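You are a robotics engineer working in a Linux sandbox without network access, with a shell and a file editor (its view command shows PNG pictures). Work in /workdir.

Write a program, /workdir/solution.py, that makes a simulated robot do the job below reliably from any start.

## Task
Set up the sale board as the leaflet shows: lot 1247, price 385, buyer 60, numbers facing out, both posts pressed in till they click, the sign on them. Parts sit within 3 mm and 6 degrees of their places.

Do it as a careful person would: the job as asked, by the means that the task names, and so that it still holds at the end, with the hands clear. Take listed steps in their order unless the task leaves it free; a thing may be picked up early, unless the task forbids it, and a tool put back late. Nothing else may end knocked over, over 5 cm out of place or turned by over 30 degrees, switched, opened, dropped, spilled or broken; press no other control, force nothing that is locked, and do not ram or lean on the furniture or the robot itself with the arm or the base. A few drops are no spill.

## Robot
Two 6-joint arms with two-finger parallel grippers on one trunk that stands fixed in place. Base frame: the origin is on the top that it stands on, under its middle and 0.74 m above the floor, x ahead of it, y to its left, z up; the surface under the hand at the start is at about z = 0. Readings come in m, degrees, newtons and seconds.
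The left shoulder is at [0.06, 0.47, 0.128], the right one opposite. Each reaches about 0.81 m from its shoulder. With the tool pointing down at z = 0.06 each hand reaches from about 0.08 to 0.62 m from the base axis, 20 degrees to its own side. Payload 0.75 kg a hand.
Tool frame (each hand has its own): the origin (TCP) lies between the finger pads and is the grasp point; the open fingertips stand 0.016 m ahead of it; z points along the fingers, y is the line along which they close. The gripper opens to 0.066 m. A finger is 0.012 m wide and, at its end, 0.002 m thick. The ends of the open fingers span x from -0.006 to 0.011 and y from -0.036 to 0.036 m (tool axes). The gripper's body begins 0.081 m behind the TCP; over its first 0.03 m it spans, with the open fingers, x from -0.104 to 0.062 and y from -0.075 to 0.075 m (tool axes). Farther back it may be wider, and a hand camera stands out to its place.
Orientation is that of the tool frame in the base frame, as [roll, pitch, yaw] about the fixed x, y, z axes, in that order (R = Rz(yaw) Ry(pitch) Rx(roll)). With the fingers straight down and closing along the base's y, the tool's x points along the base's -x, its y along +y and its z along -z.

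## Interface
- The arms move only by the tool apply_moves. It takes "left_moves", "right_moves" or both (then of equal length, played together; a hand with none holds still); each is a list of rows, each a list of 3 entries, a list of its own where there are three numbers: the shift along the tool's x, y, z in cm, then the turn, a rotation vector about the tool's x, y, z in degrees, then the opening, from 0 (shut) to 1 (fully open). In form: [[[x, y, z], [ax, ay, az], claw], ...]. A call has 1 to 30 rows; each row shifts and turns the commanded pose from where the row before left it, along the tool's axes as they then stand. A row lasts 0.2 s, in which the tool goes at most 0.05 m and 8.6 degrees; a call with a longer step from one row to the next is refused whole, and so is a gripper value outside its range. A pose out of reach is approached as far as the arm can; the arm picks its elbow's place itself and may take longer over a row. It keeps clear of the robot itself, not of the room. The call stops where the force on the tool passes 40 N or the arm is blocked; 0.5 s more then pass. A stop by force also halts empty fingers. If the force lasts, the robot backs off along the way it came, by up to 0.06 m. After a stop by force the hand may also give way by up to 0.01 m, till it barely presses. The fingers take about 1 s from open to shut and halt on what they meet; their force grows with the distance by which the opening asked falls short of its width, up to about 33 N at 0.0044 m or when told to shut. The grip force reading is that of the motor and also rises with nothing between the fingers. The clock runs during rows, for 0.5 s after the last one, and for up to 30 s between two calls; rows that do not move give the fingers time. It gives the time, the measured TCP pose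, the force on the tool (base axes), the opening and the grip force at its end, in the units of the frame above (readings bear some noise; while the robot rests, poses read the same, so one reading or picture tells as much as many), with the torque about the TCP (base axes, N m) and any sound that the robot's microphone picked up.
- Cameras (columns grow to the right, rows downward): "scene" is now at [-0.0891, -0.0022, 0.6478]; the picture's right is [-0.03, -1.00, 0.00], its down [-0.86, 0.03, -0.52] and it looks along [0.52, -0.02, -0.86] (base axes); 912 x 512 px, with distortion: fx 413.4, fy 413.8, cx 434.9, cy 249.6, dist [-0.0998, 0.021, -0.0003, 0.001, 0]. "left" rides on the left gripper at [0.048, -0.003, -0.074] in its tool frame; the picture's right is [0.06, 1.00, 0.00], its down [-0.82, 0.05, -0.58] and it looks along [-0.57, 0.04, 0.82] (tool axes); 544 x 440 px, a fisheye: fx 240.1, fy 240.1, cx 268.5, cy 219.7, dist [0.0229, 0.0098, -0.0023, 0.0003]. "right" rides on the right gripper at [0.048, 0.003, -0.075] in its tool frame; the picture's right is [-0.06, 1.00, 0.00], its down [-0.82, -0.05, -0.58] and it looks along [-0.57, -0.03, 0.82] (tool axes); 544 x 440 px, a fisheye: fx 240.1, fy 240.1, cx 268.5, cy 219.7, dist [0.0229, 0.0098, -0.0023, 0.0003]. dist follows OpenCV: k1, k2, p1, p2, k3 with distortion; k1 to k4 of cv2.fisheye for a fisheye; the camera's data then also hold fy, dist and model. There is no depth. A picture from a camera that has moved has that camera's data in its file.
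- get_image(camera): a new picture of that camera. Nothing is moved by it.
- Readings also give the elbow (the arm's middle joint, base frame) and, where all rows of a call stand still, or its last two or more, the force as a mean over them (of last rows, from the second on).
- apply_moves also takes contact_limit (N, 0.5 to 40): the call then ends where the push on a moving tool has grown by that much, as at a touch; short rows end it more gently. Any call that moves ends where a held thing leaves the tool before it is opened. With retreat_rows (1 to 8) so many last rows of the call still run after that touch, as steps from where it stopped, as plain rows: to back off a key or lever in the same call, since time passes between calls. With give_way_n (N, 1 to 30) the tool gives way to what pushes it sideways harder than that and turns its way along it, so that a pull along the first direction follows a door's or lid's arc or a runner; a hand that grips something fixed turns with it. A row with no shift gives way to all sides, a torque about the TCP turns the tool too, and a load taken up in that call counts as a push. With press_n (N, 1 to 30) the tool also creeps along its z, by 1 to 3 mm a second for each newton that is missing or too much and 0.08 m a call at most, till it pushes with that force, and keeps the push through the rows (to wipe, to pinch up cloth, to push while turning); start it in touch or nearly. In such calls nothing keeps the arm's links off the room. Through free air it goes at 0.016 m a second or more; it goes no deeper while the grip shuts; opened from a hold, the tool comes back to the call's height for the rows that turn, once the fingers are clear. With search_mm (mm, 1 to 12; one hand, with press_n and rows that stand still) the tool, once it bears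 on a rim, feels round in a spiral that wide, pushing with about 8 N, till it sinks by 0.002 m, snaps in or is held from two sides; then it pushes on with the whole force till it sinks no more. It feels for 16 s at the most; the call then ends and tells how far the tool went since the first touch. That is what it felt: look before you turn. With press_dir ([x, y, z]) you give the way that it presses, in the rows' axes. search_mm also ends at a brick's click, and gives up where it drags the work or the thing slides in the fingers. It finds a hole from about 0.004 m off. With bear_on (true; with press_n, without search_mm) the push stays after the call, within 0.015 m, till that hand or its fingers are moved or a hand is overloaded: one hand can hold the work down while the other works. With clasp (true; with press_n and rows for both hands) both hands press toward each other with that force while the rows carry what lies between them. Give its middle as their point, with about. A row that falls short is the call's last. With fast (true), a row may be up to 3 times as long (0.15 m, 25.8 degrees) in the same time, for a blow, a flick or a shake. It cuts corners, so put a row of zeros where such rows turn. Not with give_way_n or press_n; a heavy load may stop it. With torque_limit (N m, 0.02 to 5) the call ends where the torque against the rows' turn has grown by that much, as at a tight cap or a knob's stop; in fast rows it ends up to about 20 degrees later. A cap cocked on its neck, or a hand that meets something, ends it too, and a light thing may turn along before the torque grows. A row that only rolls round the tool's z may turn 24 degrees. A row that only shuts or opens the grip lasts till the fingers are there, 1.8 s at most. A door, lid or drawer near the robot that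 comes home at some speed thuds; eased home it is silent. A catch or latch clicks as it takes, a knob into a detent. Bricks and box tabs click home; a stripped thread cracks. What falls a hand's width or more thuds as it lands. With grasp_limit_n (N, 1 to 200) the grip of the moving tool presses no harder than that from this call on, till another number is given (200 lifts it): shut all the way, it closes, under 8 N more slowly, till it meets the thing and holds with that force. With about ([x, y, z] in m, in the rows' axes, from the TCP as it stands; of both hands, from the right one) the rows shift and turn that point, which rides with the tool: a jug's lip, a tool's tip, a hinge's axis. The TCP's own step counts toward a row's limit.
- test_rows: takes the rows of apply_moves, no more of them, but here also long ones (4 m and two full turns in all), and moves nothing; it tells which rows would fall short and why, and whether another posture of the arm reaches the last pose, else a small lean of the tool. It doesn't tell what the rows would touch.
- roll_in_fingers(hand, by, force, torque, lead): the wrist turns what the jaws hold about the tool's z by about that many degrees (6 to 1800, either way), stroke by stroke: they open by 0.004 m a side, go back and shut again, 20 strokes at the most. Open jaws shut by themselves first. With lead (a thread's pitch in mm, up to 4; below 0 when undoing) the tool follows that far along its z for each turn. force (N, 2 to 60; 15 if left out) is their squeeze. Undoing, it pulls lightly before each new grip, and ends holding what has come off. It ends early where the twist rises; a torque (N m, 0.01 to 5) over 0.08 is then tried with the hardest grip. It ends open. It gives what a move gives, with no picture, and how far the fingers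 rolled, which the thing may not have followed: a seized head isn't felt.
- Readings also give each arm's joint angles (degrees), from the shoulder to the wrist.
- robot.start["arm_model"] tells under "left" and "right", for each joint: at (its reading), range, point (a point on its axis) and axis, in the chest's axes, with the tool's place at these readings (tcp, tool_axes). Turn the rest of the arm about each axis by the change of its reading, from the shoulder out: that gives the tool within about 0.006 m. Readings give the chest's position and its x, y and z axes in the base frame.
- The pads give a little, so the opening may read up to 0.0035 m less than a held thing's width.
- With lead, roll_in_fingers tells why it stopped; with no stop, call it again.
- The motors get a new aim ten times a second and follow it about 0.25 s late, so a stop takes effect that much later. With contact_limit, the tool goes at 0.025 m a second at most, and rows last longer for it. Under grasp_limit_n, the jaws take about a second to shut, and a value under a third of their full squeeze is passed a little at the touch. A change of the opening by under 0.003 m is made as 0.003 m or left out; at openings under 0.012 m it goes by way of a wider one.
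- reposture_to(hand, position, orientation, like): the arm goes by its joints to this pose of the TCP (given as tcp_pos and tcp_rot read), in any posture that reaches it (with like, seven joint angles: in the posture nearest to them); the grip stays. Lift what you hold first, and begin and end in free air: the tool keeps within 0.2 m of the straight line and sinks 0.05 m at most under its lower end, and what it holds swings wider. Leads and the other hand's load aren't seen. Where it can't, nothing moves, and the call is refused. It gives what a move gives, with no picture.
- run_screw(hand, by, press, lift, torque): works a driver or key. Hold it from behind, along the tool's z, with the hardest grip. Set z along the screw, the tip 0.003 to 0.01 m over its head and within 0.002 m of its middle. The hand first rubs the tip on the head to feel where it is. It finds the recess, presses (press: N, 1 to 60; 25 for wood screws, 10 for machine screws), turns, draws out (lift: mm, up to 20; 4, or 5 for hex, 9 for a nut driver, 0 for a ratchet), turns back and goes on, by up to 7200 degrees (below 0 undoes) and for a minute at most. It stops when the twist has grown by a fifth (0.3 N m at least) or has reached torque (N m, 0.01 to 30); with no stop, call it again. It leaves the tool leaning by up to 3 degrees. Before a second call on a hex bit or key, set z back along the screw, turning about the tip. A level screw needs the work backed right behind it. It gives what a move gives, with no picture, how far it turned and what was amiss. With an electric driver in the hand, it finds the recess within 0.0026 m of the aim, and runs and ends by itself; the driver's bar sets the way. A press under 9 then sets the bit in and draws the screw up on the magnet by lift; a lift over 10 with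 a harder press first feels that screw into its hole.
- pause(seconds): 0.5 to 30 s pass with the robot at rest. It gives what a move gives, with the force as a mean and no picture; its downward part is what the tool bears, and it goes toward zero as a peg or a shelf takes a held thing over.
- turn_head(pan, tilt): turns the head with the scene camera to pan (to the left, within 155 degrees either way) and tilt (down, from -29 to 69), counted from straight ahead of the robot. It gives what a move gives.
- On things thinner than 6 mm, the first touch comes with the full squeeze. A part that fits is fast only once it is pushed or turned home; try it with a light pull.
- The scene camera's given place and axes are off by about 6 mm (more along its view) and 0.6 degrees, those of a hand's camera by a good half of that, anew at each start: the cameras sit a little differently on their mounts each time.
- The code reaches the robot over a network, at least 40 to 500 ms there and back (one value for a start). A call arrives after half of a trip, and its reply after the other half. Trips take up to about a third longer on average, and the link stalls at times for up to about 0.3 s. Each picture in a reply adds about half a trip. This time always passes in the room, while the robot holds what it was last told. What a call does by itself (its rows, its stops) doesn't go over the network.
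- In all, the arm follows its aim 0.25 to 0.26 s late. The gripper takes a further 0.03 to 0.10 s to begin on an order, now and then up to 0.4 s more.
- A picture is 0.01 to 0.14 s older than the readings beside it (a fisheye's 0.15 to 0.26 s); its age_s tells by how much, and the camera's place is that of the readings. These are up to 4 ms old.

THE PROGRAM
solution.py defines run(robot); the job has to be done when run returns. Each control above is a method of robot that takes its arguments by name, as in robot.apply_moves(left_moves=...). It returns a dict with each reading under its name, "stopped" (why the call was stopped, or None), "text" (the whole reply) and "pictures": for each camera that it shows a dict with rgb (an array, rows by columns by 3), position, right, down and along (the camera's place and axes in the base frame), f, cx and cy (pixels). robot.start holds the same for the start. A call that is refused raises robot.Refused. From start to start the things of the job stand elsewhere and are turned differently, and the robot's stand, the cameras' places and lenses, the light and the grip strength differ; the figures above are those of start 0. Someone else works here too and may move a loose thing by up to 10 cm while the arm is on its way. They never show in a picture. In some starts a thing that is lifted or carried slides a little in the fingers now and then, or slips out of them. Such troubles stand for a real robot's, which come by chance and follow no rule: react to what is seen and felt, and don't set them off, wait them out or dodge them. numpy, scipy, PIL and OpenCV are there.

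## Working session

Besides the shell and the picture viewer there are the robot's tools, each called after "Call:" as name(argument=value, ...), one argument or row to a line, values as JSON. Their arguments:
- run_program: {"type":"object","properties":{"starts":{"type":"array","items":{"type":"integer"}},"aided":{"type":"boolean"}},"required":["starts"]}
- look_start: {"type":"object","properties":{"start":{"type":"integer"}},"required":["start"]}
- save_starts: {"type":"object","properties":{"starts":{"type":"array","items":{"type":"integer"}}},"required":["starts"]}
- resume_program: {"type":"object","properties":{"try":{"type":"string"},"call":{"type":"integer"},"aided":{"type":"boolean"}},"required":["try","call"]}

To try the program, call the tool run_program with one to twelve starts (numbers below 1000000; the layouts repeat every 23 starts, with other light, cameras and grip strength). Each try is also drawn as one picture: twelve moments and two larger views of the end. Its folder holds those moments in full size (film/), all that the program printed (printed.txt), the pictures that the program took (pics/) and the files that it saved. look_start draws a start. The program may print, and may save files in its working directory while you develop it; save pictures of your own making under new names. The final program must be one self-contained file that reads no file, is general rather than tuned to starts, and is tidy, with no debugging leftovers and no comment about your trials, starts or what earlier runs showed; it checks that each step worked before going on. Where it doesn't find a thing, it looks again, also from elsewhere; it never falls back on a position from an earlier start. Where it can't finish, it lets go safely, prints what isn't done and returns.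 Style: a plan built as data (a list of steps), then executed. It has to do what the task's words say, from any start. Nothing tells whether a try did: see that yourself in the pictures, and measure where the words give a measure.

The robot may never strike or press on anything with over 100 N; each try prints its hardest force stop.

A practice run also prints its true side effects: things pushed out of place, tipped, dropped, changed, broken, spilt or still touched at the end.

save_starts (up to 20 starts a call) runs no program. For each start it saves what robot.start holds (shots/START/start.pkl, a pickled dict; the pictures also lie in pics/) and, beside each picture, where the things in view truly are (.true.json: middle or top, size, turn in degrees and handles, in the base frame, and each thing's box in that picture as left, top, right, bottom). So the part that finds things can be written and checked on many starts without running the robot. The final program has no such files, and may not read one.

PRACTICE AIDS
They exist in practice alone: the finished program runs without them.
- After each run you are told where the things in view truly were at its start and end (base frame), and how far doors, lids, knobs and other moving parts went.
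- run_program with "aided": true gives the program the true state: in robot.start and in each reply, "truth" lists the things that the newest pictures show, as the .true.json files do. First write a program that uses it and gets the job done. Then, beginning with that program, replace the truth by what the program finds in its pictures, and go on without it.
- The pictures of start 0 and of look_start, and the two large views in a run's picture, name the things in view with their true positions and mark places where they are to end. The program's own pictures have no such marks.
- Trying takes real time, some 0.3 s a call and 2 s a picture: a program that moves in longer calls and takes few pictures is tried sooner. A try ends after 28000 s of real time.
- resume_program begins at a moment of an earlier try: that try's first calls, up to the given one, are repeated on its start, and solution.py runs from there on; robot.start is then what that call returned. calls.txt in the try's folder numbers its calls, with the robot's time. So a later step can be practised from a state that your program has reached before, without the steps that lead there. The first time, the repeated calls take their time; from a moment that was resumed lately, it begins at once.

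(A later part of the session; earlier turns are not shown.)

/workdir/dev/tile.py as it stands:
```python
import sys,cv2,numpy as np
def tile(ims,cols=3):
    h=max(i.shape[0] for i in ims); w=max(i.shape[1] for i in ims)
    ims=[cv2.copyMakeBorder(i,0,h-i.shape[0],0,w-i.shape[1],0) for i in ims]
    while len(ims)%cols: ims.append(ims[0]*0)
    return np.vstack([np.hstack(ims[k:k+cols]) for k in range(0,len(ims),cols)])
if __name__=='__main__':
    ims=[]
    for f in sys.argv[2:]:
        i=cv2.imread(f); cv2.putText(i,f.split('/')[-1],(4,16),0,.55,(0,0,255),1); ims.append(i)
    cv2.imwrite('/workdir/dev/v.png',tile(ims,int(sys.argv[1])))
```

```bash
cd /workdir; cat src/80_job.py; cat dev/hook.py
```

```text
# ---------------------------------------------------------------- the job

# A step: a thing of some kind goes by that depth into its seat on the board, turned any of those ways.
Step = namedtuple('Step', 'name kind digit seat turns depth')
ROWS = (('lot', 'white', '1247'), ('price', 'yellow', '385'), ('buyer', 'blue', '60'))
PLAN = ([Step(f'the {digit} of the {title}', paint, digit, seat, [0], POCKET_DEPTH * MM)
         for title, paint, number in ROWS for digit, seat in zip(number, SEATS['board'][paint])]
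        + [Step(f'the {side} post', 'post', None, seat, range(0, 360, 15), POST_DEPTH * MM)
           for side, seat in zip(('left', 'right'), SEATS['board']['post'])]
        + [Step('the sign', 'sign', None, SEATS['board']['sign'][0], [0, 180], (POST_LENGTH - POST_SHOULDER) * MM)])
SURE = 6
MOST_EFFORT = 24


class Job:
    def __init__(self, robot):
        self.robot, self.belief = robot, Belief(robot.start)
        self.arms, self.placed, self.clicked = Arms(robot, self.belief), {}, set()
        self.view, self.at_hand, self.surveyed = None, None, False

    # ---- looking

    def look(self, camera):
        belief = self.belief
        self.view = View(camera, self.robot.get_image(camera=camera)['pictures'][camera], belief.balances, belief.mat)
        if belief.mat is None:
            belief.learn_mat(self.view)
        before_look(self, camera)  #dev
        seen = belief.observe(self.view)
        audit(self, camera, seen)  #dev
        return seen

    def step_back(self):
        """Takes the hands out of the way and looks at the whole table."""
        for hand in HANDS:
            self.arms.park(hand)
        self.look('scene')

    def survey(self):
        """Looks at the table with every camera, which also shows the errors of both arms."""
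        belief = self.belief
        if belief.mat is None:
            for hand in HANDS:
                self.arms.draw_in(hand)
            self.look('scene')
        for hand in HANDS:
            spots = [belief.where(thing)[:3, 3] + thing.shape.high * UP for thing in belief.things]
            self.look_from_near(np.array(spots), UP, .25, .2, [hand])
        self.hunt(belief.stock)
        self.surveyed = True

    def look_from_near(self, spots, normals, close, lowest=.12, hands=HANDS):
        options = stations(self.belief, hands, spots, normals, close, lowest)
        if not options:
            raise Trouble('there is no place to look from')
        hand, q = options[0]
        self.arms.park(HANDS[1 - HANDS.index(hand)])
        self.arms.travel(hand, q)
        return self.look(hand)

    def hunt(self, things):
        """Looks over the mat with the hands' cameras, first where the head can't see, till the things are found."""
        belief = self.belief
        spots = RANDOM.uniform(belief.mat.min(0) + .02 * UP, belief.mat.max(0) + .02 * UP, (400, 3))
        spots = spots[Solids(belief.bodies()).distance(spots) > .01]
        eye = belief.eye(self.view, belief.x)[:3, 3]
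        hidden = Solids(belief.bodies()).cast(eye, unit(spots - eye))[0] < norm(spots - eye)
        spots = np.vstack([spots[::3], spots[hidden]])
        for _ in range(10):
            if all(thing.known for thing in things) or len(spots) < 3:
                break
            self.look_from_near(spots, UP, .3, .22)
            toward = spots - self.view.eye[:3, 3]
            clear = Solids(belief.bodies()).cast(self.view.eye[:3, 3], unit(toward))[0] > norm(toward)
            spots = spots[~(clear & self.view.holds(self.view.project(spots), 40) & (norm(toward) < .45))]

    def inspect(self, blocks):
        """Looks closely at blocks, most of all at the faces that have been read least well."""
        keys = [(block, k, n) for block in blocks for k, n in np.ndindex(len(TURNOVERS), len(PRINTS))]
        faces = np.array([self.belief.where(block) @ TURNOVERS[k] @ PRINTS[n][0] for block, k, n in keys])
        needs = np.array([RANDOM.uniform(4, 8) / (8 + block.prints.get((k, n), (0, 0))[0]) for block, k, n in keys])
        self.look_from_near(faces[:, :3, 3], faces[:, :3, 2] * needs[:, None], .1)

    def expect(self, hand, places):
        """Looks with a hand's camera and makes sure that things show, each near the place it was planned for."""
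        seen = self.look(hand)
        for thing, planned in places.items():
            if thing not in seen:
                if thing.found and thing.parent not in HANDS:
                    self.belief.lose(thing)
                raise Trouble(f'the {thing.name} does not show where it should')
            self.check_place(thing, planned)

    def check_place(self, thing, planned):
        corners = np.vstack(thing.shape.corners)
        if not thing.known or planned is not None and norm(apply(self.belief.where(thing) - planned, corners)).max() > .018:
            raise Trouble(f'the {thing.name} has moved')

    # ---- choosing

    def reading(self, thing):
        """A block's likeliest digit and turnover."""
        for digit in DIGITS.get(thing.kind, ()):
            block, turnover, _, _ = self.belief.identify(thing.kind, digit)
            if block is thing:
                return digit, turnover
        return None, thing.odds().max(1).argmax() if thing.kind in DIGITS else 0

    def turnover(self, thing):
        """The pose, in a thing's frame, of the frame in which it stands upright and faces front."""
        return TURNOVERS[self.reading(thing)[1]]

    def seats(self, step, thing):
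        """The poses on the board that a step allows a thing."""
        return list(step.seat @ turn(2, np.array(step.turns) * DEG) @ inv(self.turnover(thing)))

    def sits(self, step, thing):
        """Whether a thing is down in the seat of a step; from then on it is known to be there."""
        belief, seats = self.belief, np.array(self.seats(step, thing))
        errors = apply(inv(belief.where(belief.board)) @ belief.where(thing) - seats, np.vstack(thing.shape.corners))
        errors = (abs(errors) / (5 * MM, 5 * MM, 3 * MM)).max((1, 2))
        if thing.parent in HANDS or errors.min() > 1:
            return False
        if not thing.snug:
            belief.hand_over(thing, belief.board)
            belief.insist(lambda x: inv(belief.where(belief.board, x) @ seats[errors.argmin()]) @ belief.where(thing, x),
                          spread(.5, .5, .4, 1.2, .018 / thing.shape.high[0], .03 / thing.shape.high[0]))
            thing.snug = True
        return True

    def candidates(self, step):
        """The things that can serve for a step; it looks till it is sure of them."""
        belief = self.belief
        wanted = [belief.board] + [thing for thing in belief.stock if thing.kind == step.kind]
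        for attempt in range(7):
            if step.digit and belief.board.known and belief.all(step.kind):
                block, _, odds, rival = belief.identify(step.kind, step.digit)
                if block and odds > SURE:
                    return [block]
                if block and (rival or attempt % 2) or all(thing.known for thing in wanted):
                    self.inspect({block, rival} - {None})
                    continue
            elif all(thing.known for thing in wanted):
                return wanted[1:]
            self.hunt(wanted)
        raise Trouble(f'{step.name} was not found')

    def done(self, step):
        thing = self.placed.get(step.name)
        if not (thing and thing.known and thing.snug):
            thing = self.placed[step.name] = next((thing for thing in self.candidates(step) if self.sits(step, thing)), None)
        return thing is not None and (thing.kind != 'post' or thing in self.clicked)

    def plan(self, thing, step, keep_clear=()):
        """The next leg for a thing: toward a step's seat or, with no step, aside."""
        upright = inv(self.turnover(thing))
        goals = [self.belief.where(self.belief.board) @ seat for seat in self.seats(step, thing)] if step else []
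        overturned = (self.belief.where(thing) @ inv(upright))[2, 2] < -.5 and thing.parent not in HANDS
        rests = np.array(resting_poses(thing.shape)[:6 if overturned else 1]) @ upright
        return plan_leg(self.belief, thing, goals, rests, keep_clear)

    # ---- handling

    def home_in(self, hand, target, places, tolerance):
        """Goes to a pose that depends on what is seen, and looks, till the tool is there."""
        for tries in range(5):
            error = untwist(inv(self.belief.where(hand)) @ target())
            miss = self.belief.where(hand)[:3, :3] @ error[:3]
            note('home', tries, miss / MM, error[3:] / DEG)  #dev
            if np.hypot(norm(miss * (1, 1, .3)), .04 * norm(error[3:])) < tolerance + max(tries - 1, 0) ** 2 * .3 * MM:
                return
            self.arms.line(hand, target(), BRISK)
            self.expect(hand, places)
        raise Trouble(f'the {hand} hand does not get to its place')

    def seize(self, thing, hand, grip):
        """Shuts a hand on a thing."""
        belief, arms = self.belief, self.arms
        places, reading = {thing: belief.where(thing)}, self.reading(thing)
        arms.travel(hand, inverse(hand, places[thing] @ grip.open @ BACK), grip.span + TAKING_ROOM)
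        self.expect(hand, places)
        if self.reading(thing) != reading:
            raise Trouble(f'the {thing.name} reads otherwise from near')
        self.home_in(hand, lambda: belief.where(thing) @ grip.open @ BACK, places, 3 * MM)
        try:
            self.home_in(hand, lambda: belief.where(thing) @ grip.open, places, 2.2 * MM)
            arms.open_to(hand, 0)
            note('shut', thing.kind, round(belief.openings[hand] / MM, 1), 'for', grip.width / MM)  #dev
            if abs(belief.openings[hand] + MM - grip.width) > 3.5 * MM + .4 * abs(grip.span - grip.width):
                raise Trouble(f'the grip on the {thing.name} has the wrong width')
        except Trouble:
            self.let_go(hand, grip.span)
            raise

    def let_go(self, hand, width):
        self.arms.open_to(hand, width + LEAVING_ROOM)
        self.arms.line(hand, self.belief.where(hand) @ BACK, BRISK, free=False)

    def lift(self, hand):
        self.arms.line(hand, LIFT @ self.belief.where(hand), BRISK, free=False)

    def take(self, thing, hand, grip):
        belief = self.belief
        self.seize(thing, hand, grip)
        self.clicked.discard(thing)
        belief.hand_over(thing, hand)
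        thing.relative = thing.relative @ grip.open @ inv(grip.shut)
        belief.loosen(thing, spread(.7, 3, .7, 3, 1, 4) * (1 + grip.cost / 2), belief.where(hand) @ pose(PAD))
        belief.insist(lambda x: pose(-PAD) @ inv(belief.where(hand, x)) @ belief.where(thing, x) @ grip.shut @ pose(PAD),
                      spread(20, .3, 20, .4, 20, .6 * (1 + 3 * grip.cost)))
        self.lift(hand)

    def put(self, thing, parent, seat, depth):
        """Sets a held thing into a seat of that depth, or onto the table (parent None)."""
        belief, arms, hand = self.belief, self.arms, thing.parent
        places = {thing: None, **({parent: belief.where(parent)} if parent else {})}

        def tool(height):
            return shift(z=height) @ belief.where(parent) @ seat @ inv(thing.relative)

        def height():
            return belief.where(thing)[2, 3] - (belief.where(parent) @ seat)[2, 3]

        def lower(newtons):
            arms.line(hand, shift(z=-height()) @ belief.where(hand), free=False, push=-newtons * UP)
            note('lowered to', round(height() / MM, 1), newtons, np.round(arms.reply[hand + '_wrist_force']))  #dev

        for short in (.12, 0)[parent is None:]:
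            arms.travel(hand, inverse(hand, tool(LIFT[2, 3])), short=short)
            belief.loosen(thing, spread(1, .1, 2.5, .2, 1.5, .3), belief.where(hand) @ pose(PAD))
            self.expect(hand, {thing: None} if short else places)
            for what, planned in places.items():
                self.check_place(what, planned)
        if not np.isfinite(awkwardness(hand, tool(0)[None], 2 * DEG)):
            raise Trouble(f'the {thing.name} has turned in the fingers')
        self.home_in(hand, lambda: tool(LIFT[2, 3]), places, 5 * MM)
        arms.sounds = ''
        try:
            self.home_in(hand, lambda: tool(depth + 5 * MM), places, 1.1 * MM if depth else 4 * MM)
            if depth:
                arms.line(hand, tool(depth - 7 * MM), free=False)
                note('entered', round((depth - height()) / MM, 1))  #dev
                if height() > depth - 3.5 * MM:
                    arms.feel_in(hand)
                    note('felt', round((depth - height()) / MM, 1), arms.reply['text'][-300:])  #dev
                if height() > depth - 2.5 * MM:
                    raise Trouble(f'the {thing.name} does not go in')
            lower(3 if depth else 1.5)
            if depth and height() > 2 * MM:
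                lower(9)
        except Trouble:
            self.lift(hand)
            raise
        belief.hand_over(thing, parent)
        belief.loosen(thing, spread(1.5, 1.5, 3, 1.5, 1.5, 1.5))
        if parent:
            belief.loosen(parent, on_table(.4, .15))
        else:
            belief.insist(lambda x: inv(seat) @ belief.where(thing, x), spread(50, 50, .2, .15, .15, 50))
        self.let_go(hand, belief.openings[hand])
        if thing.kind == 'post' and 'snap' in arms.sounds:
            self.clicked.add(thing)
        self.expect(hand, {thing: None})
        note('put', thing.kind, untwist(inv(seat) @ thing.relative) * np.repeat([1000, 1 / DEG], 3))  #dev

    def press(self, post, hand, grip):
        """Takes a post by its pin and bears down on its shoulder, harder and harder till it clicks."""
        belief, arms = self.belief, self.arms
        self.seize(post, hand, grip)
        on_shoulder, arms.sounds = shift(z=-4 * MM) @ belief.where(hand), ''
        for newtons in (12, 20, 26, 32, 38):
            reply = arms.line(hand, on_shoulder, free=False, push=-newtons * UP)
            note('pressed', newtons, (belief.where(hand) - on_shoulder)[:3, 3] / MM, np.round(reply[hand + '_wrist_force']))  #dev
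            if 'snap' in arms.sounds or reply['stopped']:
                break
        arms.line(hand, shift(z=MM) @ belief.where(hand), free=False)
        self.let_go(hand, grip.width)
        belief.loosen(post, spread(.3, .3, 1, .5, .5, 1))
        belief.loosen(belief.board, on_table(.7, .3))
        if 'snap' not in arms.sounds:
            raise Trouble('the post has not clicked')
        self.clicked.add(post)

    def drag(self, hand, grip, path):
        belief, board = self.belief, self.belief.board
        self.seize(board, hand, grip)
        way = np.array(path[1:]) @ inv(path[0]) @ belief.where(hand)
        self.arms.follow(hand, inverse(hand, way), .01, free=False)
        self.arms.line(hand, belief.where(hand), free=False)
        reached = norm(way[:, :3, 3] - belief.where(hand)[:3, 3]).argmin()
        belief.set(board, None, path[1 + reached], on_table(8, 4))
        self.let_go(hand, grip.width + 8 * MM)
        self.look(hand)
        note('dragged', len(path) - 1, reached + 1, untwist(inv(path[1 + reached]) @ belief.where(board)) * np.repeat([1000, 1 / DEG], 3))  #dev

    def move(self, thing, step, leg, keep_clear=()):
        """Carries out one leg. Once the thing is in the hand, the leg is planned anew for the grip as it is."""
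        self.at_hand = thing
        if leg and leg.site is None:
            return self.press(thing, leg.hand, leg.grip)
        if leg and thing.parent not in HANDS:
            self.take(thing, leg.hand, leg.grip)
            leg = self.plan(thing, step, keep_clear)
        if not leg:
            raise Trouble(f'there is no way on for the {thing.name}')
        if leg.goal is None:
            return self.put(thing, None, leg.site, 0)
        return self.put(thing, self.belief.board, self.seats(step, thing)[leg.goal], step.depth)

    # ---- the whole

    def advance(self, step):
        """Does one move toward a step: with its thing, or to bring the board within reach."""
        belief, held = self.belief, self.belief.held
        things = [thing for thing in self.candidates(step) if thing not in self.clicked]
        things = [thing for thing in things if self.sits(step, thing)] or things
        for hand in HANDS:
            self.arms.park(hand)
        legs = {thing: plan_press(belief, thing) if self.sits(step, thing) else self.plan(thing, step)
                for thing in things if held in (None, thing)}
        thing = min(filter(legs.get, legs), key=lambda thing: legs[thing].cost, default=None)
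        if held and not thing:
            return self.move(held, None, self.plan(held, None))
        if not thing or legs[thing].cost > 16 and not held:
            spare = belief.identify('yellow', '9')[0]
            drag = plan_drag(belief, belief.board, np.array([later.seat[:3, 3] for later in PLAN[PLAN.index(step):]]),
                             [other for other in belief.things if other.kind in LIGHT and other is not spare])
            if drag and drag.blockers:
                lane = [(BOARD, T) for T in drag.path[::-2]]
                note('clearing', len(drag.blockers))  #dev
                return self.move(drag.blockers[0], None, self.plan(drag.blockers[0], None, lane), lane)
            if drag:
                return self.drag(drag.hand, drag.grip, drag.path)
        if not thing:
            raise Trouble(f'{step.name} is out of reach')
        return self.move(thing, step, legs[thing])

    def work(self):
        """Looks, and works at the first step that is not done, till none is left or one goes on failing.
        Gives the steps from that one on."""
        efforts, left = Counter(), PLAN
        while left and efforts[left[0].name] < MOST_EFFORT:
            self.at_hand = None
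            try:
                if not self.surveyed:
                    self.survey()
                self.step_back()
                left = PLAN
                while left and self.done(left[0]):
                    left = left[1:]
                if left:
                    note('=====', left[0].name)  #dev
                    efforts[left[0].name] += 1
                    self.advance(left[0])
            except (Trouble, self.robot.Refused) as trouble:
                print(f'At {left[0].name}: {trouble}.')
                note('TROUBLE', trouble)  #dev
                efforts[left[0].name] += 2
                if self.at_hand:
                    self.at_hand.mishaps += 1
        return left

    def withdraw(self):
        """Sets down what is still held, and takes the hands away."""
        belief = self.belief
        for _ in range(3):
            with contextlib.suppress(Trouble, self.robot.Refused):
                if belief.held:
                    self.move(belief.held, None, self.plan(belief.held, None))
        with contextlib.suppress(Trouble, self.robot.Refused):
            if held := belief.held:
                hand, lowest = held.parent, apply(belief.where(held), held.shape.outline)[:, 2].min()
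                self.arms.line(hand, shift(z=-lowest) @ belief.where(hand), free=False, contact_limit=15)
                belief.hand_over(held, None)
                self.let_go(hand, belief.openings[hand])
        for hand in HANDS:
            with contextlib.suppress(Trouble, self.robot.Refused):
                self.arms.park(hand)


def run(robot):
    job = Job(robot)
    left = job.work()
    job.withdraw()
    print('Not done: ' + ', '.join(step.name for step in left) + '.' if left else 'The sale board is set up.')


# ================= development hook (not in the final program) =================
import pickle as _pickle, time as _time, traceback as _traceback
_LOG = []
_STATE = {}


class _Logged:
    def __init__(self, robot):
        self._robot, self.start, self.Refused = robot, self._strip(robot.start), robot.Refused
        self._note('start', {}, robot.start)

    def _strip(self, reply):
        return {k: v for k, v in reply.items() if k != 'truth'}

    def _note(self, name, kw, reply):
        r = dict(reply) if isinstance(reply, dict) else reply
        if isinstance(r, dict) and r.get('pictures'):
            r['pictures'] = {c: {k: (None if k == 'rgb' else v) for k, v in p.items()} for c, p in r['pictures'].items()}
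        _LOG.append((name, kw, r))
        _STATE['n'] = len(_LOG) - 1
        if isinstance(r, dict):
            _STATE['t'] = r.get('t', _STATE.get('t'))
            if 'truth' in r: _STATE['truth'] = r['truth']

    def __getattr__(self, name):
        def call(**kw):
            try:
                reply = getattr(self._robot, name)(**kw)
            except self.Refused as e:
                self._note(name, kw, 'REFUSED ' + str(e)); note('REFUSED', name, e)
                raise
            self._note(name, kw, reply)
            odd = {k: v for k, v in reply.items() if (k in ('stopped', 'heard') or 'reach' in k) and v}
            if odd: note(name, odd)
            if len(_LOG) % 100 == 0: _pickle.dump(_LOG, open('log.pkl', 'wb'))
            return self._strip(reply)
        return call


def note(*a):
    with open('notes.txt', 'a') as f: print('[%s t=%s]' % (_STATE.get('n'), _STATE.get('t')), *a, file=f)


_WORDS = dict(zero='0', one='1', two='2', three='3', four='4', five='5', six='6', seven='7', eight='8', nine='9')


def audit(job, camera, seen):
    _STATE['job'] = job
    b = job.belief
    _STATE.setdefault('snaps', []).append((_STATE['n'], camera, b.x.copy(), {h: b.where(h) for h in HANDS}, [(t.kind, t.row, b.where(t), t in seen, t.parent if t.parent in HANDS else t.parent and t.parent.kind) for t in b.things]))


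def dump_belief(b):
    import copy
    d = copy.deepcopy({k: v for k, v in b.__dict__.items() if k not in ('stock', 'board', 'leaflet')})
    d['stock'] = [{k: (v.row if isinstance(v, Thing) else copy.deepcopy(v)) for k, v in t.__dict__.items() if k not in ('shape', 'fit')} for t in b.stock]
    return d


def before_look(job, camera):
    _STATE['job'] = job
    _STATE.setdefault('beliefs', {})[_STATE['n']] = dump_belief(job.belief)


_run = run


def run(robot):
    np.set_printoptions(precision=2, suppress=True, linewidth=200)
    t0 = _time.process_time()
    try:
        _run(_Logged(robot))
    except Exception:
        print(_traceback.format_exc())
    finally:
        print('calls', len(_LOG), 'pictures', sum(1 for e in _LOG if e[0] == 'get_image'), 't', _STATE.get('t'), 'cpu %.0f' % (_time.process_time() - t0))
        _pickle.dump(_LOG, open('log.pkl', 'wb')); _pickle.dump(_STATE.get('snaps'), open('snaps.pkl', 'wb'))
        import gzip
        _pickle.dump(_STATE.get('beliefs'), gzip.open('beliefs.pkl.gz', 'wb', 1))
```

```bash
cd /workdir; cat dev/n.sh dev/ov.py; cat dev/lib.py; W=220 dev/n.sh 16 0 | awk '/left post/{f=1} f' | head -70
```

```text
#!/bin/bash
# n.sh RUN START [grep args]: the notes of a try
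f=/workdir/runs/$(printf %03d $1)_start$2/notes.txt; shift 2
sed 's/np.float64(\([^)]*\))/\1/g; s/  */ /g' $f | cut -c1-${W:-230} | grep "${@:-.}"
"""ov.py RUN:call:row ... : before / after the fit"""
from lib import *
ims=[]
for a in sys.argv[1:]:
    run,n,row=a.split(':'); r,s=run.split('_'); run='%03d_start%s'%(int(r),s); b,v=state(run,int(n)); t=b.stock[int(row)-9]
    for o in b.things:
        if o.row<t.row and (o is not b.leaflet or v.camera=='scene'): b.follow(v,o)
    fit,H,root=b.fit(v,t.shape,lambda x:b.where(t,x),b.bodies([t]))
    ims+=[crop(v,b,t,label=a)]
    ims+=[crop(v,b,t,fit.pose,label='n%d e%.2f f%.2f u%.0f'%(fit.count,fit.edges,fit.fill,fit.u@fit.u))] if fit else [ims[-1]*0]
cv2.imwrite('/workdir/dev/v.png',tile(ims,4))
import glob,sys,time,pickle,json
sys.path.insert(0,'/workdir/dev')
for _f in sorted(glob.glob('/workdir/src/*.py')): exec(compile(open(_f).read(),_f,'exec'))
NOTES=[]
def note(*a): NOTES.append(a)
np.set_printoptions(precision=2,suppress=True,linewidth=200)
WORDS=dict(zero='0',one='1',two='2',three='3',four='4',five='5',six='6',seven='7',eight='8',nine='9')
def true_things(lst):
    out=[]
    for t in lst:
        n=t['name']; d=None
        if n.startswith('figure') and n.split()[1] in WORDS:
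            d=WORDS[n.split()[1]]; k=[p for p in DIGITS if d in DIGITS[p]][0]
        else: k={'stepped board':'board','red sign':'sign','brass post':'post','post holder':'holder','leaflet':'leaflet'}.get(n)
        if k and t['centre'][1]<.62: out.append((k,d,shift(*t['centre'][:2],t['foot_top_z'][0])@turn(2,t['yaw']*DEG),t))
    return out
def shot_truth(i):
    out={}
    for c in ['scene','left','right']:
        for e in true_things(json.load(open(f'/workdir/shots/{i}/pics/000_{c}.true.json'))['things']): out[e[0],e[1],tuple(np.round(e[2][:2,3],2))]=e
    return list(out.values())
def yaw(T): return np.degrees(np.arctan2(T[1,0],T[0,0]))
def overlay(view,belief,k=1,things=None):
    im=cv2.resize(np.clip(view.rgb[:,:,::-1],0,255).astype(np.uint8),None,fx=k,fy=k,interpolation=cv2.INTER_CUBIC)
    view.eye=belief.eye(view,belief.x)
    for t in things or belief.things:
        m=edge_marks(view,t.shape,belief.where(t),belief.bodies([t]))
        if len(m.points)==0: continue
        f,p=find_edges(view,m,2); good=(p>.15)&(norm(f-m.pixels)<1.1)
        for uv,g in zip(m.pixels,good): cv2.circle(im,tuple(np.round(((uv+.5)*k-.5)*16).astype(int)),12,(255,0,255) if g else (0,0,255),-1,cv2.LINE_AA,4)
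    return im
from tile import tile
def load(run):
    d=f'/workdir/runs/{run}'; L=pickle.load(open(d+'/log.pkl','rb')); files=sorted(glob.glob(d+'/pics/*.png'),key=lambda f:int(f.split('/')[-1].split('_')[0])); k=3
    for n,kw,r in L:
        if isinstance(r,dict):
            for c,p in (r.get('pictures') or {}).items():
                if p['rgb'] is not None: p['rgb']=cv2.imdecode(p['rgb'],1); continue
                if n=='start': p['file']=d+f'/pics/000_{c}.png'
                else: p['file']=files[k]; k+=1; assert c in p['file']
                p['rgb']=cv2.imread(p['file'])[:,:,::-1]
    return L
def audit(*a): pass
def before_look(*a): pass
import gzip,copy,rp
_C={}
def beliefs(run):
    if run not in _C:
        _C.clear(); _C[run]=pickle.load(gzip.open(f'/workdir/runs/{run}/beliefs.pkl.gz')),rp.loadlog(run)
    return _C[run]
def state(run,n):
    """belief before the look of call n, and its view"""
    B,L=beliefs(run); d=copy.deepcopy(B[n]); b=Belief(rp.withpics(L[0][2])) if '_blank' not in globals() else copy.deepcopy(_blank)
    if '_blank' not in globals(): globals()['_blank']=copy.deepcopy(b)
    for t,e in zip(b.stock,d.pop('stock')):
        t.__dict__.update(e); t.shape=SHAPES[t.kind]
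        if isinstance(t.parent,int): t.parent=b.stock[t.parent-9]
    b.__dict__.update(d); c=L[n][1]['camera']; v=View(c,rp.withpics(L[n][2])['pictures'][c],b.balances,b.mat)
    if c in HANDS: b.angles[c]=inverse(c,v.told@inv(b.mounts[c]))
    v.eye=b.eye(v,b.x)
    return b,v
def crop(v,b,t,T=None,size=360,label=''):
    T=b.where(t) if T is None else T
    m=edge_marks(v,t.shape,T,b.bodies([t])); px=v.project(apply(T,t.shape.outline)); px=px[v.holds(px,0)]
    if len(px)==0: return np.zeros((size,size,3),np.uint8)
    c=(px.min(0)+px.max(0))/2; r=(px.max(0)-px.min(0)).max()/2+14; k=size/2/r
    M=np.array([[k,0,size/2-k*c[0]],[0,k,size/2-k*c[1]]]); im=cv2.warpAffine(np.clip(v.rgb[:,:,::-1],0,255).astype(np.uint8),M,(size,size),flags=cv2.INTER_CUBIC)
    if len(m.points):
        f,p=find_edges(v,m,2); good=(p>.15)&(norm(f-m.pixels)<1.3)
        for uv,g in zip(m.pixels,good): cv2.circle(im,tuple(np.round((M@[*uv,1])*16).astype(int)),22,(0,255,0) if g else (0,0,255),-1,cv2.LINE_AA,4)
    cv2.putText(im,label,(3,13),0,.45,(255,0,255),1); return im
[313 t=568.6] ===== the left post
[313 t=568.6] plan 1.4 [(0, 'r', 125, 0.4), (8, 'r', 125, 1.0)]
[313 t=568.6] plan 1.3 [(0, 'r', 307, 0.4), (1, 'r', 307, 0.9)]
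[315 t=573.2] home 0 [ 0.9 -1.16 2.9 ] [ 0.11 0.06 -0.52]
[315 t=573.2] home 0 [ -7.41 -14.78 -41.31] [ 0.11 0.06 -0.52]
[317 t=575.5] home 1 [-0.35 0.01 0.01] [-0.34 0.21 0.11]
[318 t=577.0] shut post 12.6 for 14.0
[319 t=578.9] plan 0.9 [(0, 'r', 312, 0.4), (1, 'r', 312, 0.9)]
[321 t=584.2] miss right board 9 [(130, 0.78, 0.96, 1), (127, 0.89, 0.99, 0)]
[323 t=588.2] home 0 [-1.12 0.78 1.5 ] [-0.44 -0.99 -0.23]
[323 t=588.2] home 0 [-1.12 0.78 -6.5 ] [-0.44 -0.99 -0.23]
[325 t=589.8] home 1 [-1.17 0.17 -0.61] [-0.01 -0.12 -0.06]
[327 t=591.5] home 2 [-1.12 0.43 -2.57] [ 0.07 -0.1 -0.05]
[329 t=592.9] home 3 [-1.09 0.47 -2.85] [ 0.07 -0.12 -0.06]
[330 t=594.8] entered -0.3
[331 t=611.9] felt 4.1 lbow: [0.1969, -0.284, 0.3289]
right joints allow a turn about the tool's z of: [20.0, -320.0]
the right tool went since the first touch: [0.0008, 0.0055, -0.0051]
chest position: [0.0, 0.0001, 0.128]
chest axes: [[1.0, 0.0, 0.0002], [0.0, 1.0, 0.0], [-0.0002, 0.0, 1.0]]
head pan, tilt: [-1.8, 58.9]
[332 t=613.9] lowered to 20.2 3 [ 6. 11. 19.]
[333 t=616.4] lowered to 19.2 9 [ 7. 13. 24.]
[334 t=617.4] apply_moves {'heard': 'thud'}
[336 t=619.2] miss right post 14 [(33, 0.28, 0.0, 2), (36, 0.34, 0.0, 3)]
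[336 t=619.2] lost post 14
[336 t=619.2] TROUBLE the post does not show where it should
[339 t=628.7] found scene post 14 [0.49 0.22 0.01] [ 0. -1. 0.] 0.89 0.92
[339 t=628.7] ===== the left post
[339 t=628.7] plan 1.4 [(0, 'r', 125, 0.4), (8, 'r', 125, 1.0)]
[341 t=637.9] home 0 [-0.07 -2.54 -1.32] [-0.07 -0.11 -0.25]
[341 t=637.9] home 0 [-10.96 8.99 -45.56] [-0.07 -0.11 -0.25]
[343 t=640.0] home 1 [-1.25 -2.14 -0.9 ] [ 0. -0.15 -0.29]
[345 t=641.5] home 2 [-0.72 -0.64 -0.07] [-0.05 0.25 -0.23]
[346 t=642.9] shut post 12.9 for 14.0
[347 t=644.5] plan 1.0 [(0, 'r', 312, 0.4), (8, 'r', 312, 1.0)]
[349 t=648.9] miss right post 13 [(41, 0.7, 0.87, 2), (39, 0.85, 0.84, 1)]
[351 t=652.1] home 0 [-2.47 0.1 -3.85] [-0.03 -0.65 -0.08]
[351 t=652.1] home 0 [ -2.47 0.1 -11.85] [-0.03 -0.65 -0.08]
[353 t=654.0] home 1 [-0.77 1.86 -3.23] [ 0.27 -0.3 -0.19]
[355 t=655.6] home 2 [-1.11 0.2 -3.07] [-0.11 0.01 0.06]
[357 t=657.5] home 3 [-0.78 0.04 -3. ] [-0.01 -0.33 0. ]
[358 t=659.4] entered -7.7
[359 t=676.2] felt -2.9 elbow: [0.193, -0.2873, 0.334]
right joints allow a turn about the tool's z of: [20.0, -330.0]
the right tool went since the first touch: [0.0006, 0.0041, -0.0051]
chest position: [0.0, 0.0001, 0.128]
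chest axes: [[1.0, 0.0, 0.0001], [0.0, 1.0, 0.0], [-0.0001, 0.0, 1.0]]
head pan, tilt: [-1.8, 58.9]
[360 t=677.8] TROUBLE the post does not go in
[363 t=683.6] miss scene post 13 [(22, 0.05, 0.69, 0), (23, 0.9, 0.98, 2)]
[363 t=683.6] ===== the left post
[363 t=683.6] plan 2.2 [(0, 'r', 312, 0.6), (4, 'r', 312, 2.2)]
[367 t=693.6] miss right post 13 [(41, 0.54, 0.55, 1), (18, 0.92, 0.36, 7)]
[367 t=693.6] miss right post 14 [(42, 0.63, 0.74, 0), (41, 0.91, 0.72, 1)]
[367 t=693.6] home 0 [-3.43 -0.18 25.16] [ 0.32 -1.55 0.25]
[369 t=695.9] home 1 [-1.62 1.55 6.79] [0.36 0.49 0.21]
[369 t=695.9] home 0 [-1.62 1.55 -1.21] [0.36 0.49 0.21]
[371 t=697.6] home 1 [-1.49 1.16 5.95] [0.49 0.58 0.08]
[373 t=699.0] miss right yellow 22 [(17, 0.76, 0.39, 0), (17, 0.8, 0.42, 0)]
[373 t=699.0] home 2 [-2.07 0.16 1.64] [ 0.11 0.23 -0.18]
[375 t=700.5] home 3 [-1.27 1.65 4.32] [ 0.32 0.52 -0.08]
[377 t=702.0] home 4 [-1.59 0.99 0.28] [ 0.02 0.19 -0.32]
[378 t=703.8] entered 11.6
[379 t=705.7] lowered to 1.3 3 [ 9. 17. 7.]
[380 t=706.7] apply_moves {'heard': 'thud'}
[382 t=708.5] miss right post 13 [(19, 0.33, 0.57, 2), (16, 0.63, 0.82, 10)]
[382 t=708.5] put post [-5.1 -3.31 -9.42 1.68 0.74 0.42]
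[385 t=717.2] ===== the left post
[385 t=717.2] plan 2.3 [(0, 'l', 304, 1.2), (4, 'l', 304, 1.1)]
```

```bash
cd /workdir/dev; OMP_NUM_THREADS=1 python ov.py 16_0:315:14 16_0:317:14 16_0:321:14 16_0:323:14 16_0:325:14 16_0:329:14 16_0:329:9 16_0:353:13; ls ../runs/016_start0/pics | tail -50 | head -5; cat rp.py
```

```text
379_right.json
379_right.png
381_right.json
381_right.png
383_right.json
"""replay(run, n): runs that try's own solution.py on its log up to call n (that call is not answered); gives namespace, job, frames"""
import sys,os,pickle,glob,cv2,numpy as np,traceback
class Stop(BaseException): pass
def loadlog(run):
    d=f'/workdir/runs/{run}'; L=pickle.load(open(d+'/log.pkl','rb')); files=sorted(glob.glob(d+'/pics/*.png'),key=lambda f:int(f.split('/')[-1].split('_')[0])); k=3
    for n,kw,r in L:
        if isinstance(r,dict):
            for c,p in (r.get('pictures') or {}).items():
                if n=='start': p['file']=d+f'/pics/000_{c}.png'
                else: p['file']=files[k]; k+=1; assert c in p['file']
    return L
def withpics(r):
    if not r.get('pictures'): return r
    return {**r,'pictures':{c:{**p,'rgb':np.ascontiguousarray(cv2.imread(p['file'])[:,:,::-1])} for c,p in r['pictures'].items()}}
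class Rob:
    class Refused(Exception): pass
    def __init__(s,L,n): s.L,s.n,s.i,s.start=L,n,0,withpics(L[0][2])
    def __getattr__(s,name):
        def call(**kw):
            s.i+=1
            if s.i>=s.n or s.i>=len(s.L): raise Stop()
            nm,k,r=s.L[s.i]
            if nm!=name: print('DIVERGED at',s.i,nm,name); raise Stop()
            if isinstance(r,str): raise s.Refused(r)
            return withpics(r)
        return call
def replay(run,n,new=False,quiet=True):
    L=loadlog(run); ns={'__name__':'sol'}
    src=open(f'/workdir/runs/{run}/solution.py').read()
    exec(compile(src,f'/workdir/runs/{run}/solution.py','exec'),ns)
    ns['NOTES']=N=[]; rob=Rob(L,n)
    ns['_STATE']['n']=0
    ns['note']=lambda *a:N.append((rob.i,)+a)
    if quiet: ns['print']=lambda *a,**k:None
    frames={}
    try: ns['_run'](rob)
    except Stop:
        tb=sys.exc_info()[2]
        while tb: frames[tb.tb_frame.f_code.co_name]=dict(tb.tb_frame.f_locals); tb=tb.tb_next
    job=ns['_STATE'].get('job'); ns['LOG']=L; ns.pop('print',0)
    np.set_printoptions(precision=2,suppress=True,linewidth=200)
    if new: renew(ns,job)
    return ns,job,frames
def renew(ns,job):
    for f in sorted(glob.glob('/workdir/src/*.py')): exec(compile(open(f).read(),f,'exec'),ns)
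    for o in [job,job.belief,job.arms,job.view]+job.belief.stock: o.__class__=ns[type(o).__name__]
    for t in job.belief.stock: t.shape=ns['SHAPES'][t.kind]
```

View /workdir/dev/v.png

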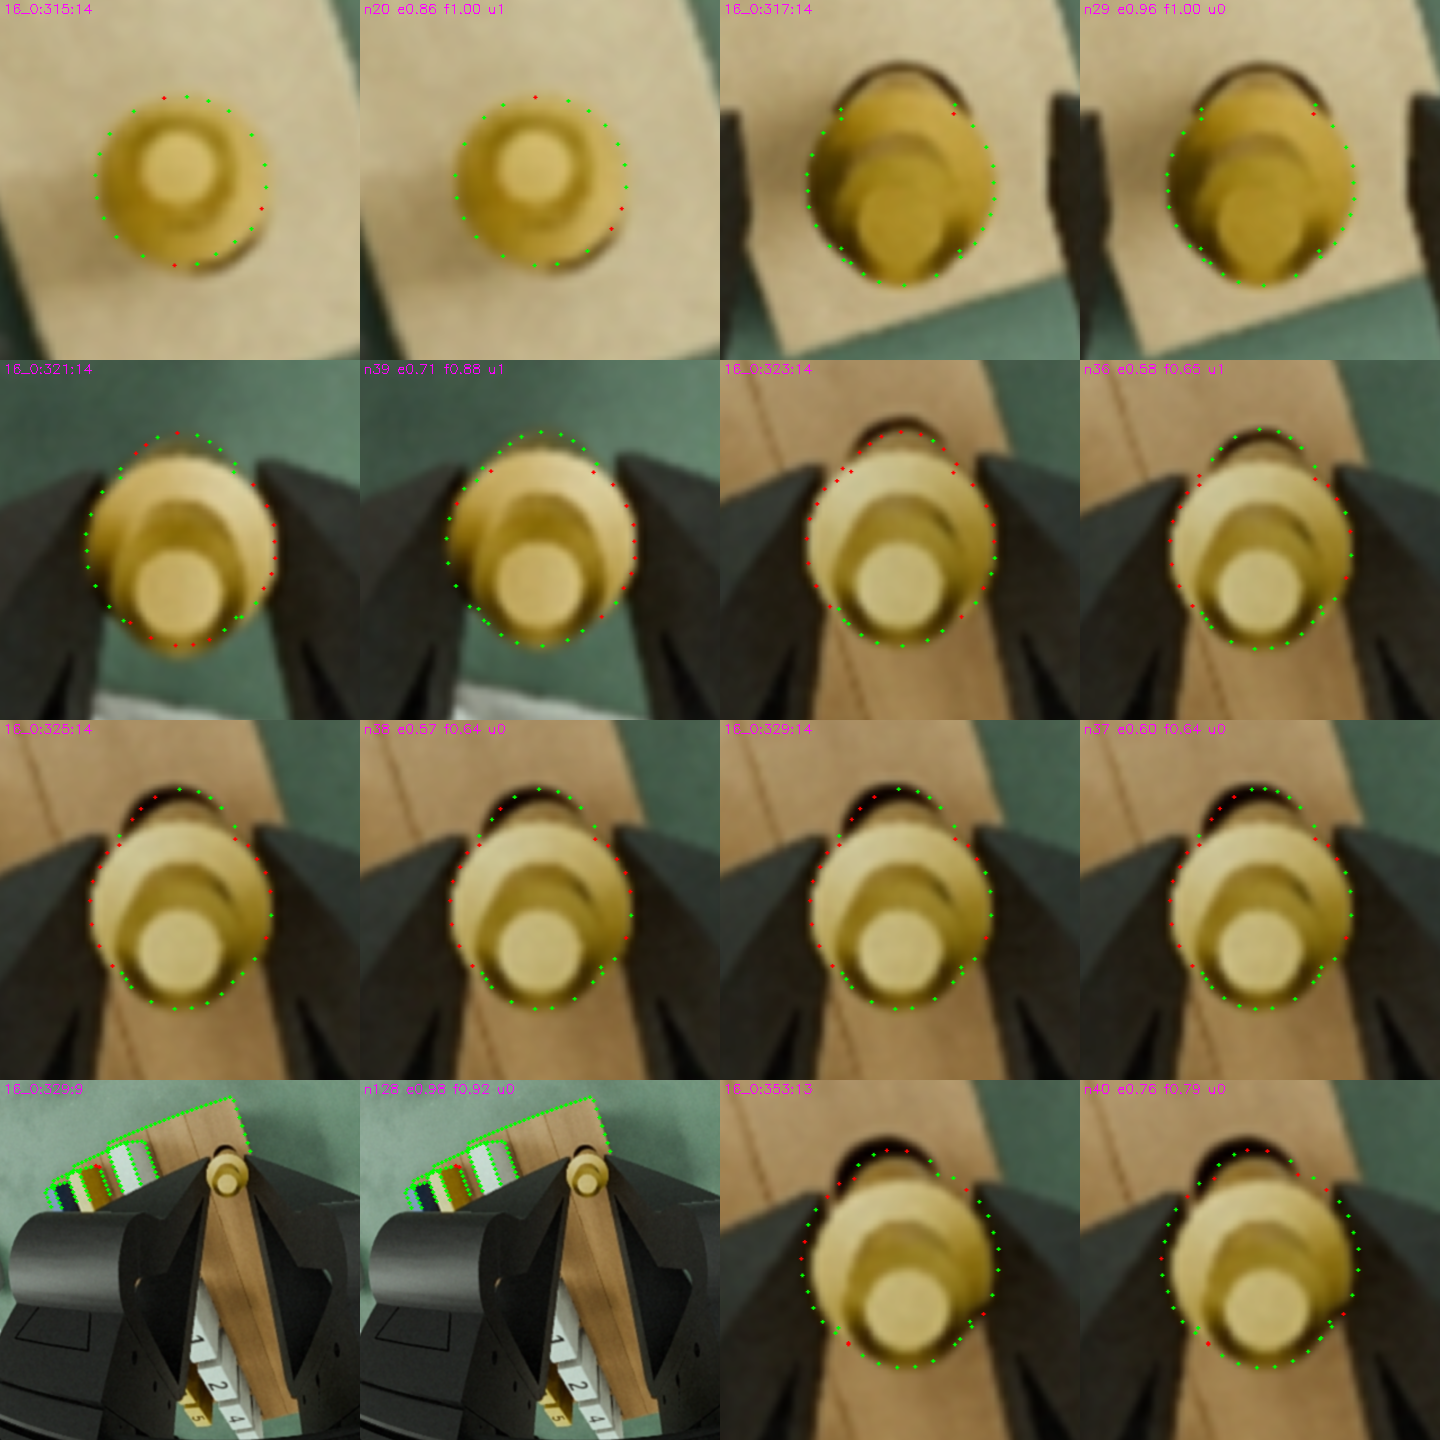

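```bash
cd /workdir/dev; W=170 ./n.sh 16 3 | awk '/left post/{f=1} f' | grep -v "^chest\|^head\|joints allow" | head -75
```

```text
[264 t=551.4] ===== the left post
[264 t=551.4] plan 0.2 [(0, 'r', 292, 0.0), (11, 'r', 292, 0.2)]
[264 t=551.4] plan 0.2 [(0, 'r', 32, 0.0), (21, 'r', 32, 0.2)]
[266 t=556.9] home 0 [-0.56 1.47 -0.48] [-0.23 -0.7 -0.27]
[266 t=556.9] home 0 [ -0.45 1.03 -47.48] [-0.23 -0.7 -0.27]
[268 t=559.2] home 1 [ 1.12 -0.16 -0.88] [0.04 0.12 0.1 ]
[269 t=561.0] shut post 12.8 for 14.0
[270 t=562.8] plan 0.2 [(0, 'r', 312, 0.0), (19, 'r', 312, 0.2)]
[274 t=570.2] home 0 [0.25 1.75 1.23] [-0.03 -0.4 -0.3 ]
[274 t=570.2] home 0 [ 0.25 1.75 -6.77] [-0.03 -0.4 -0.3 ]
[276 t=572.5] home 1 [1.91 1.01 1.45] [0.05 0.23 0.19]
[278 t=574.4] home 2 [1.39 1.2 1.97] [0.44 0.36 0.28]
[280 t=576.5] home 3 [ 0.14 0.28 -0.27] [-0.17 -0.01 0.21]
[281 t=579.3] entered 6.7
[282 t=581.1] lowered to 0.1 3 [ 5. 5. 12.]
[285 t=585.6] put post [ 0.15 0.3 1.27 0.06 0.07 -0.12]
[288 t=595.0] ===== the left post
[290 t=599.5] home 0 [-1.98 2.65 -1.78] [-0.07 0.1 -0.49]
[292 t=601.6] home 1 [-1.95 1.14 1.49] [-0.26 -0.19 -0.17]
[292 t=601.6] home 0 [ -1.71 1.09 -45.51] [-0.26 -0.19 -0.17]
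[294 t=604.1] home 1 [-1.84 0.59 -0.53] [-0. -0.14 -0.02]
[295 t=606.1] shut post 7.0 for 8.0
[296 t=607.7] apply_moves {'heard': 'snap'}
[296 t=607.7] pressed 12 [-0.08 0.1 1.29] [ 2. 2. 22.]
[301 t=615.9] ===== the right post
[301 t=615.9] plan 1.3 [(0, 'r', 86, 0.4), (10, 'r', 86, 0.9)]
[303 t=620.0] lost post 14
[303 t=620.0] TROUBLE the post does not show where it should
[305 t=623.6] found scene post 14 [ 0.28 -0.38 0. ] [0. 0. 1.] 1.0 0.98
[305 t=623.6] ===== the right post
[305 t=623.6] plan 2.6 [(0, 'r', 255, 1.1), (16, 'r', 255, 1.5)]
[307 t=631.5] miss right post 14 [(20, 0.48, 0.55, 0), (20, 0.53, 0.54, 0)]
[307 t=631.5] home 0 [-0.96 1.94 -0.6 ] [-0.4 0.13 1.32]
[307 t=631.5] home 0 [ -0.1 17.98 -44.77] [-0.4 0.13 1.32]
[309 t=634.0] home 1 [-2.42 1.34 -1.47] [-0.27 -0.26 0.24]
[311 t=636.0] home 2 [-1.45 1.19 -0.07] [ 0.13 -0.1 -0.49]
[312 t=637.9] shut post 12.8 for 14.0
[313 t=639.6] plan 1.3 [(0, 'r', 312, 0.8), (16, 'r', 312, 1.3)]
[317 t=648.7] miss right post 14 [(36, 0.37, 0.89, 1), (40, 0.75, 0.88, 2)]
[317 t=648.7] home 0 [ 0.77 -2.61 -4.83] [0.3 0.95 0.4 ]
[317 t=648.7] home 0 [ 0.77 -2.61 -12.83] [0.3 0.95 0.4 ]
[319 t=651.1] home 1 [-0.48 0.56 0.55] [ 0.04 -0.17 0.37]
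[320 t=653.6] entered 8.0
[321 t=655.8] lowered to 6.2 3 [ 6. 8. 17.]
[322 t=657.9] apply_moves {'heard': 'snap'}
[322 t=657.9] lowered to 4.1 9 [ 5. 5. 23.]
[325 t=661.3] miss right post 14 [(26, 0.28, 0.37, 2), (26, 0.38, 0.42, 3)]
[325 t=661.3] lost post 14
[325 t=661.3] TROUBLE the post does not show where it should
[327 t=667.8] ===== the sign
[327 t=667.8] plan 2.2 [(0, 'l', 30, 1.2), (2, 'l', 30, 0.9)]
[330 t=679.3] home 0 [-0.63 0.87 1.5 ] [-0.07 -0.09 0.05]
[330 t=679.3] home 0 [-16.65 1.07 -42.68] [-0.07 -0.09 0.05]
[332 t=681.9] home 1 [-1.95 -0.35 -0.48] [-0.05 -0. -0.02]
[333 t=683.7] shut sign 17.7 for 18.0
[334 t=685.5] plan 0.7 [(0, 'l', 96, 0.4), (2, 'l', 96, 0.7)]
[338 t=694.0] home 0 [ 0.47 -0.04 2.46] [-0.3 -0.78 -0.15]
[338 t=694.0] home 0 [ 0.47 -0.04 -12.54] [-0.3 -0.78 -0.15]
[340 t=695.9] home 1 [ 0.21 -0.84 2.04] [-0.32 -0.46 -0.15]
[342 t=697.7] home 2 [ 0.27 -0.9 2.02] [-0.3 -0.43 -0.15]
[343 t=699.9] entered 9.9
[344 t=701.5] lowered to -2.0 3 [ 8. -13. 3.]
[347 t=705.5] put sign [-0.62 -1.02 -1.8 -0.24 0.15 0.02]
```

```bash
cd /workdir/dev; W=150 ./n.sh 16 7 | awk '/left post/{f=1} f' | grep -v "^chest\|^head\|joints allow" | head -64
```

```text
[276 t=547.5] ===== the left post
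[276 t=547.5] plan 2.4 [(0, 'r', 295, 1.0), (10, 'r', 295, 1.4)]
[276 t=547.5] plan 2.5 [(0, 'r', 22, 1.0), (9, 'r', 22, 1.5)]
[278 t=553.3] home 0 [-0.18 -2.16 0.6 ] [-0.04 0.07 -0.14]
[278 t=553.3] home 0 [ -5.18 -24.91 -40.22] [-0.04 0.07 -0.14]
[280 t=555.8] home 1 [-0.86 -1.42 1.12] [-0.09 0.16 0.03]
[281 t=557.5] shut post 12.6 for 14.0
[282 t=559.3] plan 1.4 [(0, 'r', 312, 1.0), (10, 'r', 312, 1.4)]
[286 t=568.2] home 0 [-0.07 1.42 3.35] [ 0.14 0.76 -0.47]
[286 t=568.2] home 0 [-0.07 1.42 -4.65] [ 0.14 0.76 -0.47]
[288 t=570.4] home 1 [ 2.2 -1.21 1.42] [-0.12 0.38 -0.11]
[290 t=572.3] miss right post 13 [(41, 0.62, 0.88, 0), (18, 0.93, 0.82, 7)]
[290 t=572.3] home 2 [ 1.51 -1.26 27.07] [ -0.03 -12.41 0.1 ]
[292 t=574.9] home 3 [5.4 6.91 6.97] [0.09 1.99 0.36]
[294 t=577.2] home 4 [2.34 3.12 6.99] [0.45 0.06 0.07]
[297 t=581.6] TROUBLE the right hand does not get to its place
[300 t=591.4] miss scene post 13 [(30, 0.02, 0.57, 1), (28, 0.96, 0.99, 7)]
[300 t=591.4] ===== the left post
[300 t=591.4] plan 2.1 [(0, 'r', 312, 0.6), (14, 'r', 312, 2.1)]
[304 t=600.1] miss right post 13 [(39, 0.38, 0.6, 1), (32, 0.34, 0.51, 0)]
[304 t=600.1] TROUBLE the post does not show where it should
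[306 t=606.7] ===== the left post
[306 t=606.7] plan 5.1 [(0, 'r', 312, 3.5), (13, 'r', 312, 5.1)]
[306 t=606.7] plan 4.3 [(0, 'r', 312, 2.8), (13, 'r', 312, 4.3)]
[310 t=615.8] miss right post 13 [(34, 0.44, 0.85, 0), (41, 0.39, 0.7, 6)]
[310 t=615.8] TROUBLE the post does not show where it should
[312 t=622.5] ===== the left post
[312 t=622.5] plan 5.6 [(0, 'r', 312, 4.1), (11, 'r', 312, 5.6)]
[312 t=622.5] plan 3.5 [(0, 'r', 312, 2.0), (11, 'r', 312, 3.5)]
[316 t=634.4] home 0 [-0.42 -0.98 3.87] [ 0.1 1.49 -0.31]
[316 t=634.4] home 0 [-0.42 -0.98 -4.13] [ 0.1 1.49 -0.31]
[318 t=636.6] home 1 [-0.48 -0.38 1.2 ] [-0.14 0.14 0.14]
[319 t=638.9] entered -3.5
[320 t=656.3] felt -0.5 1527, -0.2999, 0.3639]
the right tool went since the first touch: [-0.0028, -0.0031, -0.0035]
[321 t=658.2] TROUBLE the post does not go in
[325 t=668.0] miss scene post 13 [(26, 0.31, 0.84, 4), (29, 0.92, 0.99, 1)]
[325 t=668.0] ===== the left post
[325 t=668.0] plan 5.6 [(0, 'r', 312, 4.2), (13, 'r', 312, 5.6)]
[325 t=668.0] plan 3.8 [(0, 'r', 312, 2.5), (13, 'r', 312, 3.8)]
[329 t=677.0] miss right post 13 [(29, 0.41, 0.66, 0), (52, 0.46, 0.65, 6)]
[329 t=677.0] TROUBLE the post does not show where it should
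[331 t=683.4] ===== the left post
[331 t=683.4] plan 7.9 [(0, 'r', 312, 6.6), (11, 'r', 312, 7.9)]
[331 t=683.4] plan 5.9 [(0, 'r', 312, 4.6), (11, 'r', 312, 5.9)]
[335 t=694.9] miss right post 13 [(23, 0.47, 0.59, 1), (29, 0.42, 0.56, 1)]
[335 t=694.9] TROUBLE the post does not show where it should
[338 t=705.2] ===== the left post
[338 t=705.2] plan 8.8 [(0, 'r', 312, 7.3), (13, 'r', 312, 8.8)]
[338 t=705.2] plan 4.8 [(0, 'r', 312, 3.3), (13, 'r', 312, 4.8)]
[342 t=713.8] TROUBLE the post has turned in the fingers
[344 t=720.1] ===== the left post
[344 t=720.1] plan 14.1 [(0, 'r', 312, 2.1), (173, 'r', 312, 2.7), (173, 'r', 172, 2.0), (15, 'r', 172, 2.4)]
[344 t=720.1] plan 16.6 [(0, 'r', 312, 5.5), (354, 'r', 312, 6.4), (354, 'l', 125, 1.6), (4, 'l', 125, 1.5)]
[347 t=731.5] home 0 [ 1.17 -0.74 -0.9 ] [ 0.53 1.3 -0.03]
[347 t=731.5] home 0 [ 1.17 -0.74 -33.9 ] [ 0.53 1.3 -0.03]
[349 t=733.8] home 1 [ 0.67 -2.5 1.55] [0.14 0.37 0.04]
[350 t=735.6] lowered to 2.8 1.5 [-5. -4. 15.]
[353 t=738.7] put post [ 1.48 0.6 0.02 -0.01 -0. 0.24]
[356 t=747.1] ===== the left post
[356 t=747.1] plan 7.8 [(0, 'r', 3, 3.7), (9, 'r', 3, 4.1)]
[356 t=747.1] plan 16.2 [(0, 'r', 29, 7.9), (8, 'r', 29, 8.3)]
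[356 t=747.1] plan 2.5 [(0, 'r', 22, 1.0), (9, 'r', 22, 1.5)]
[358 t=753.2] home 0 [ 0.24 -0.07 0.43] [ 0.22 -0.09 -0.16]
```

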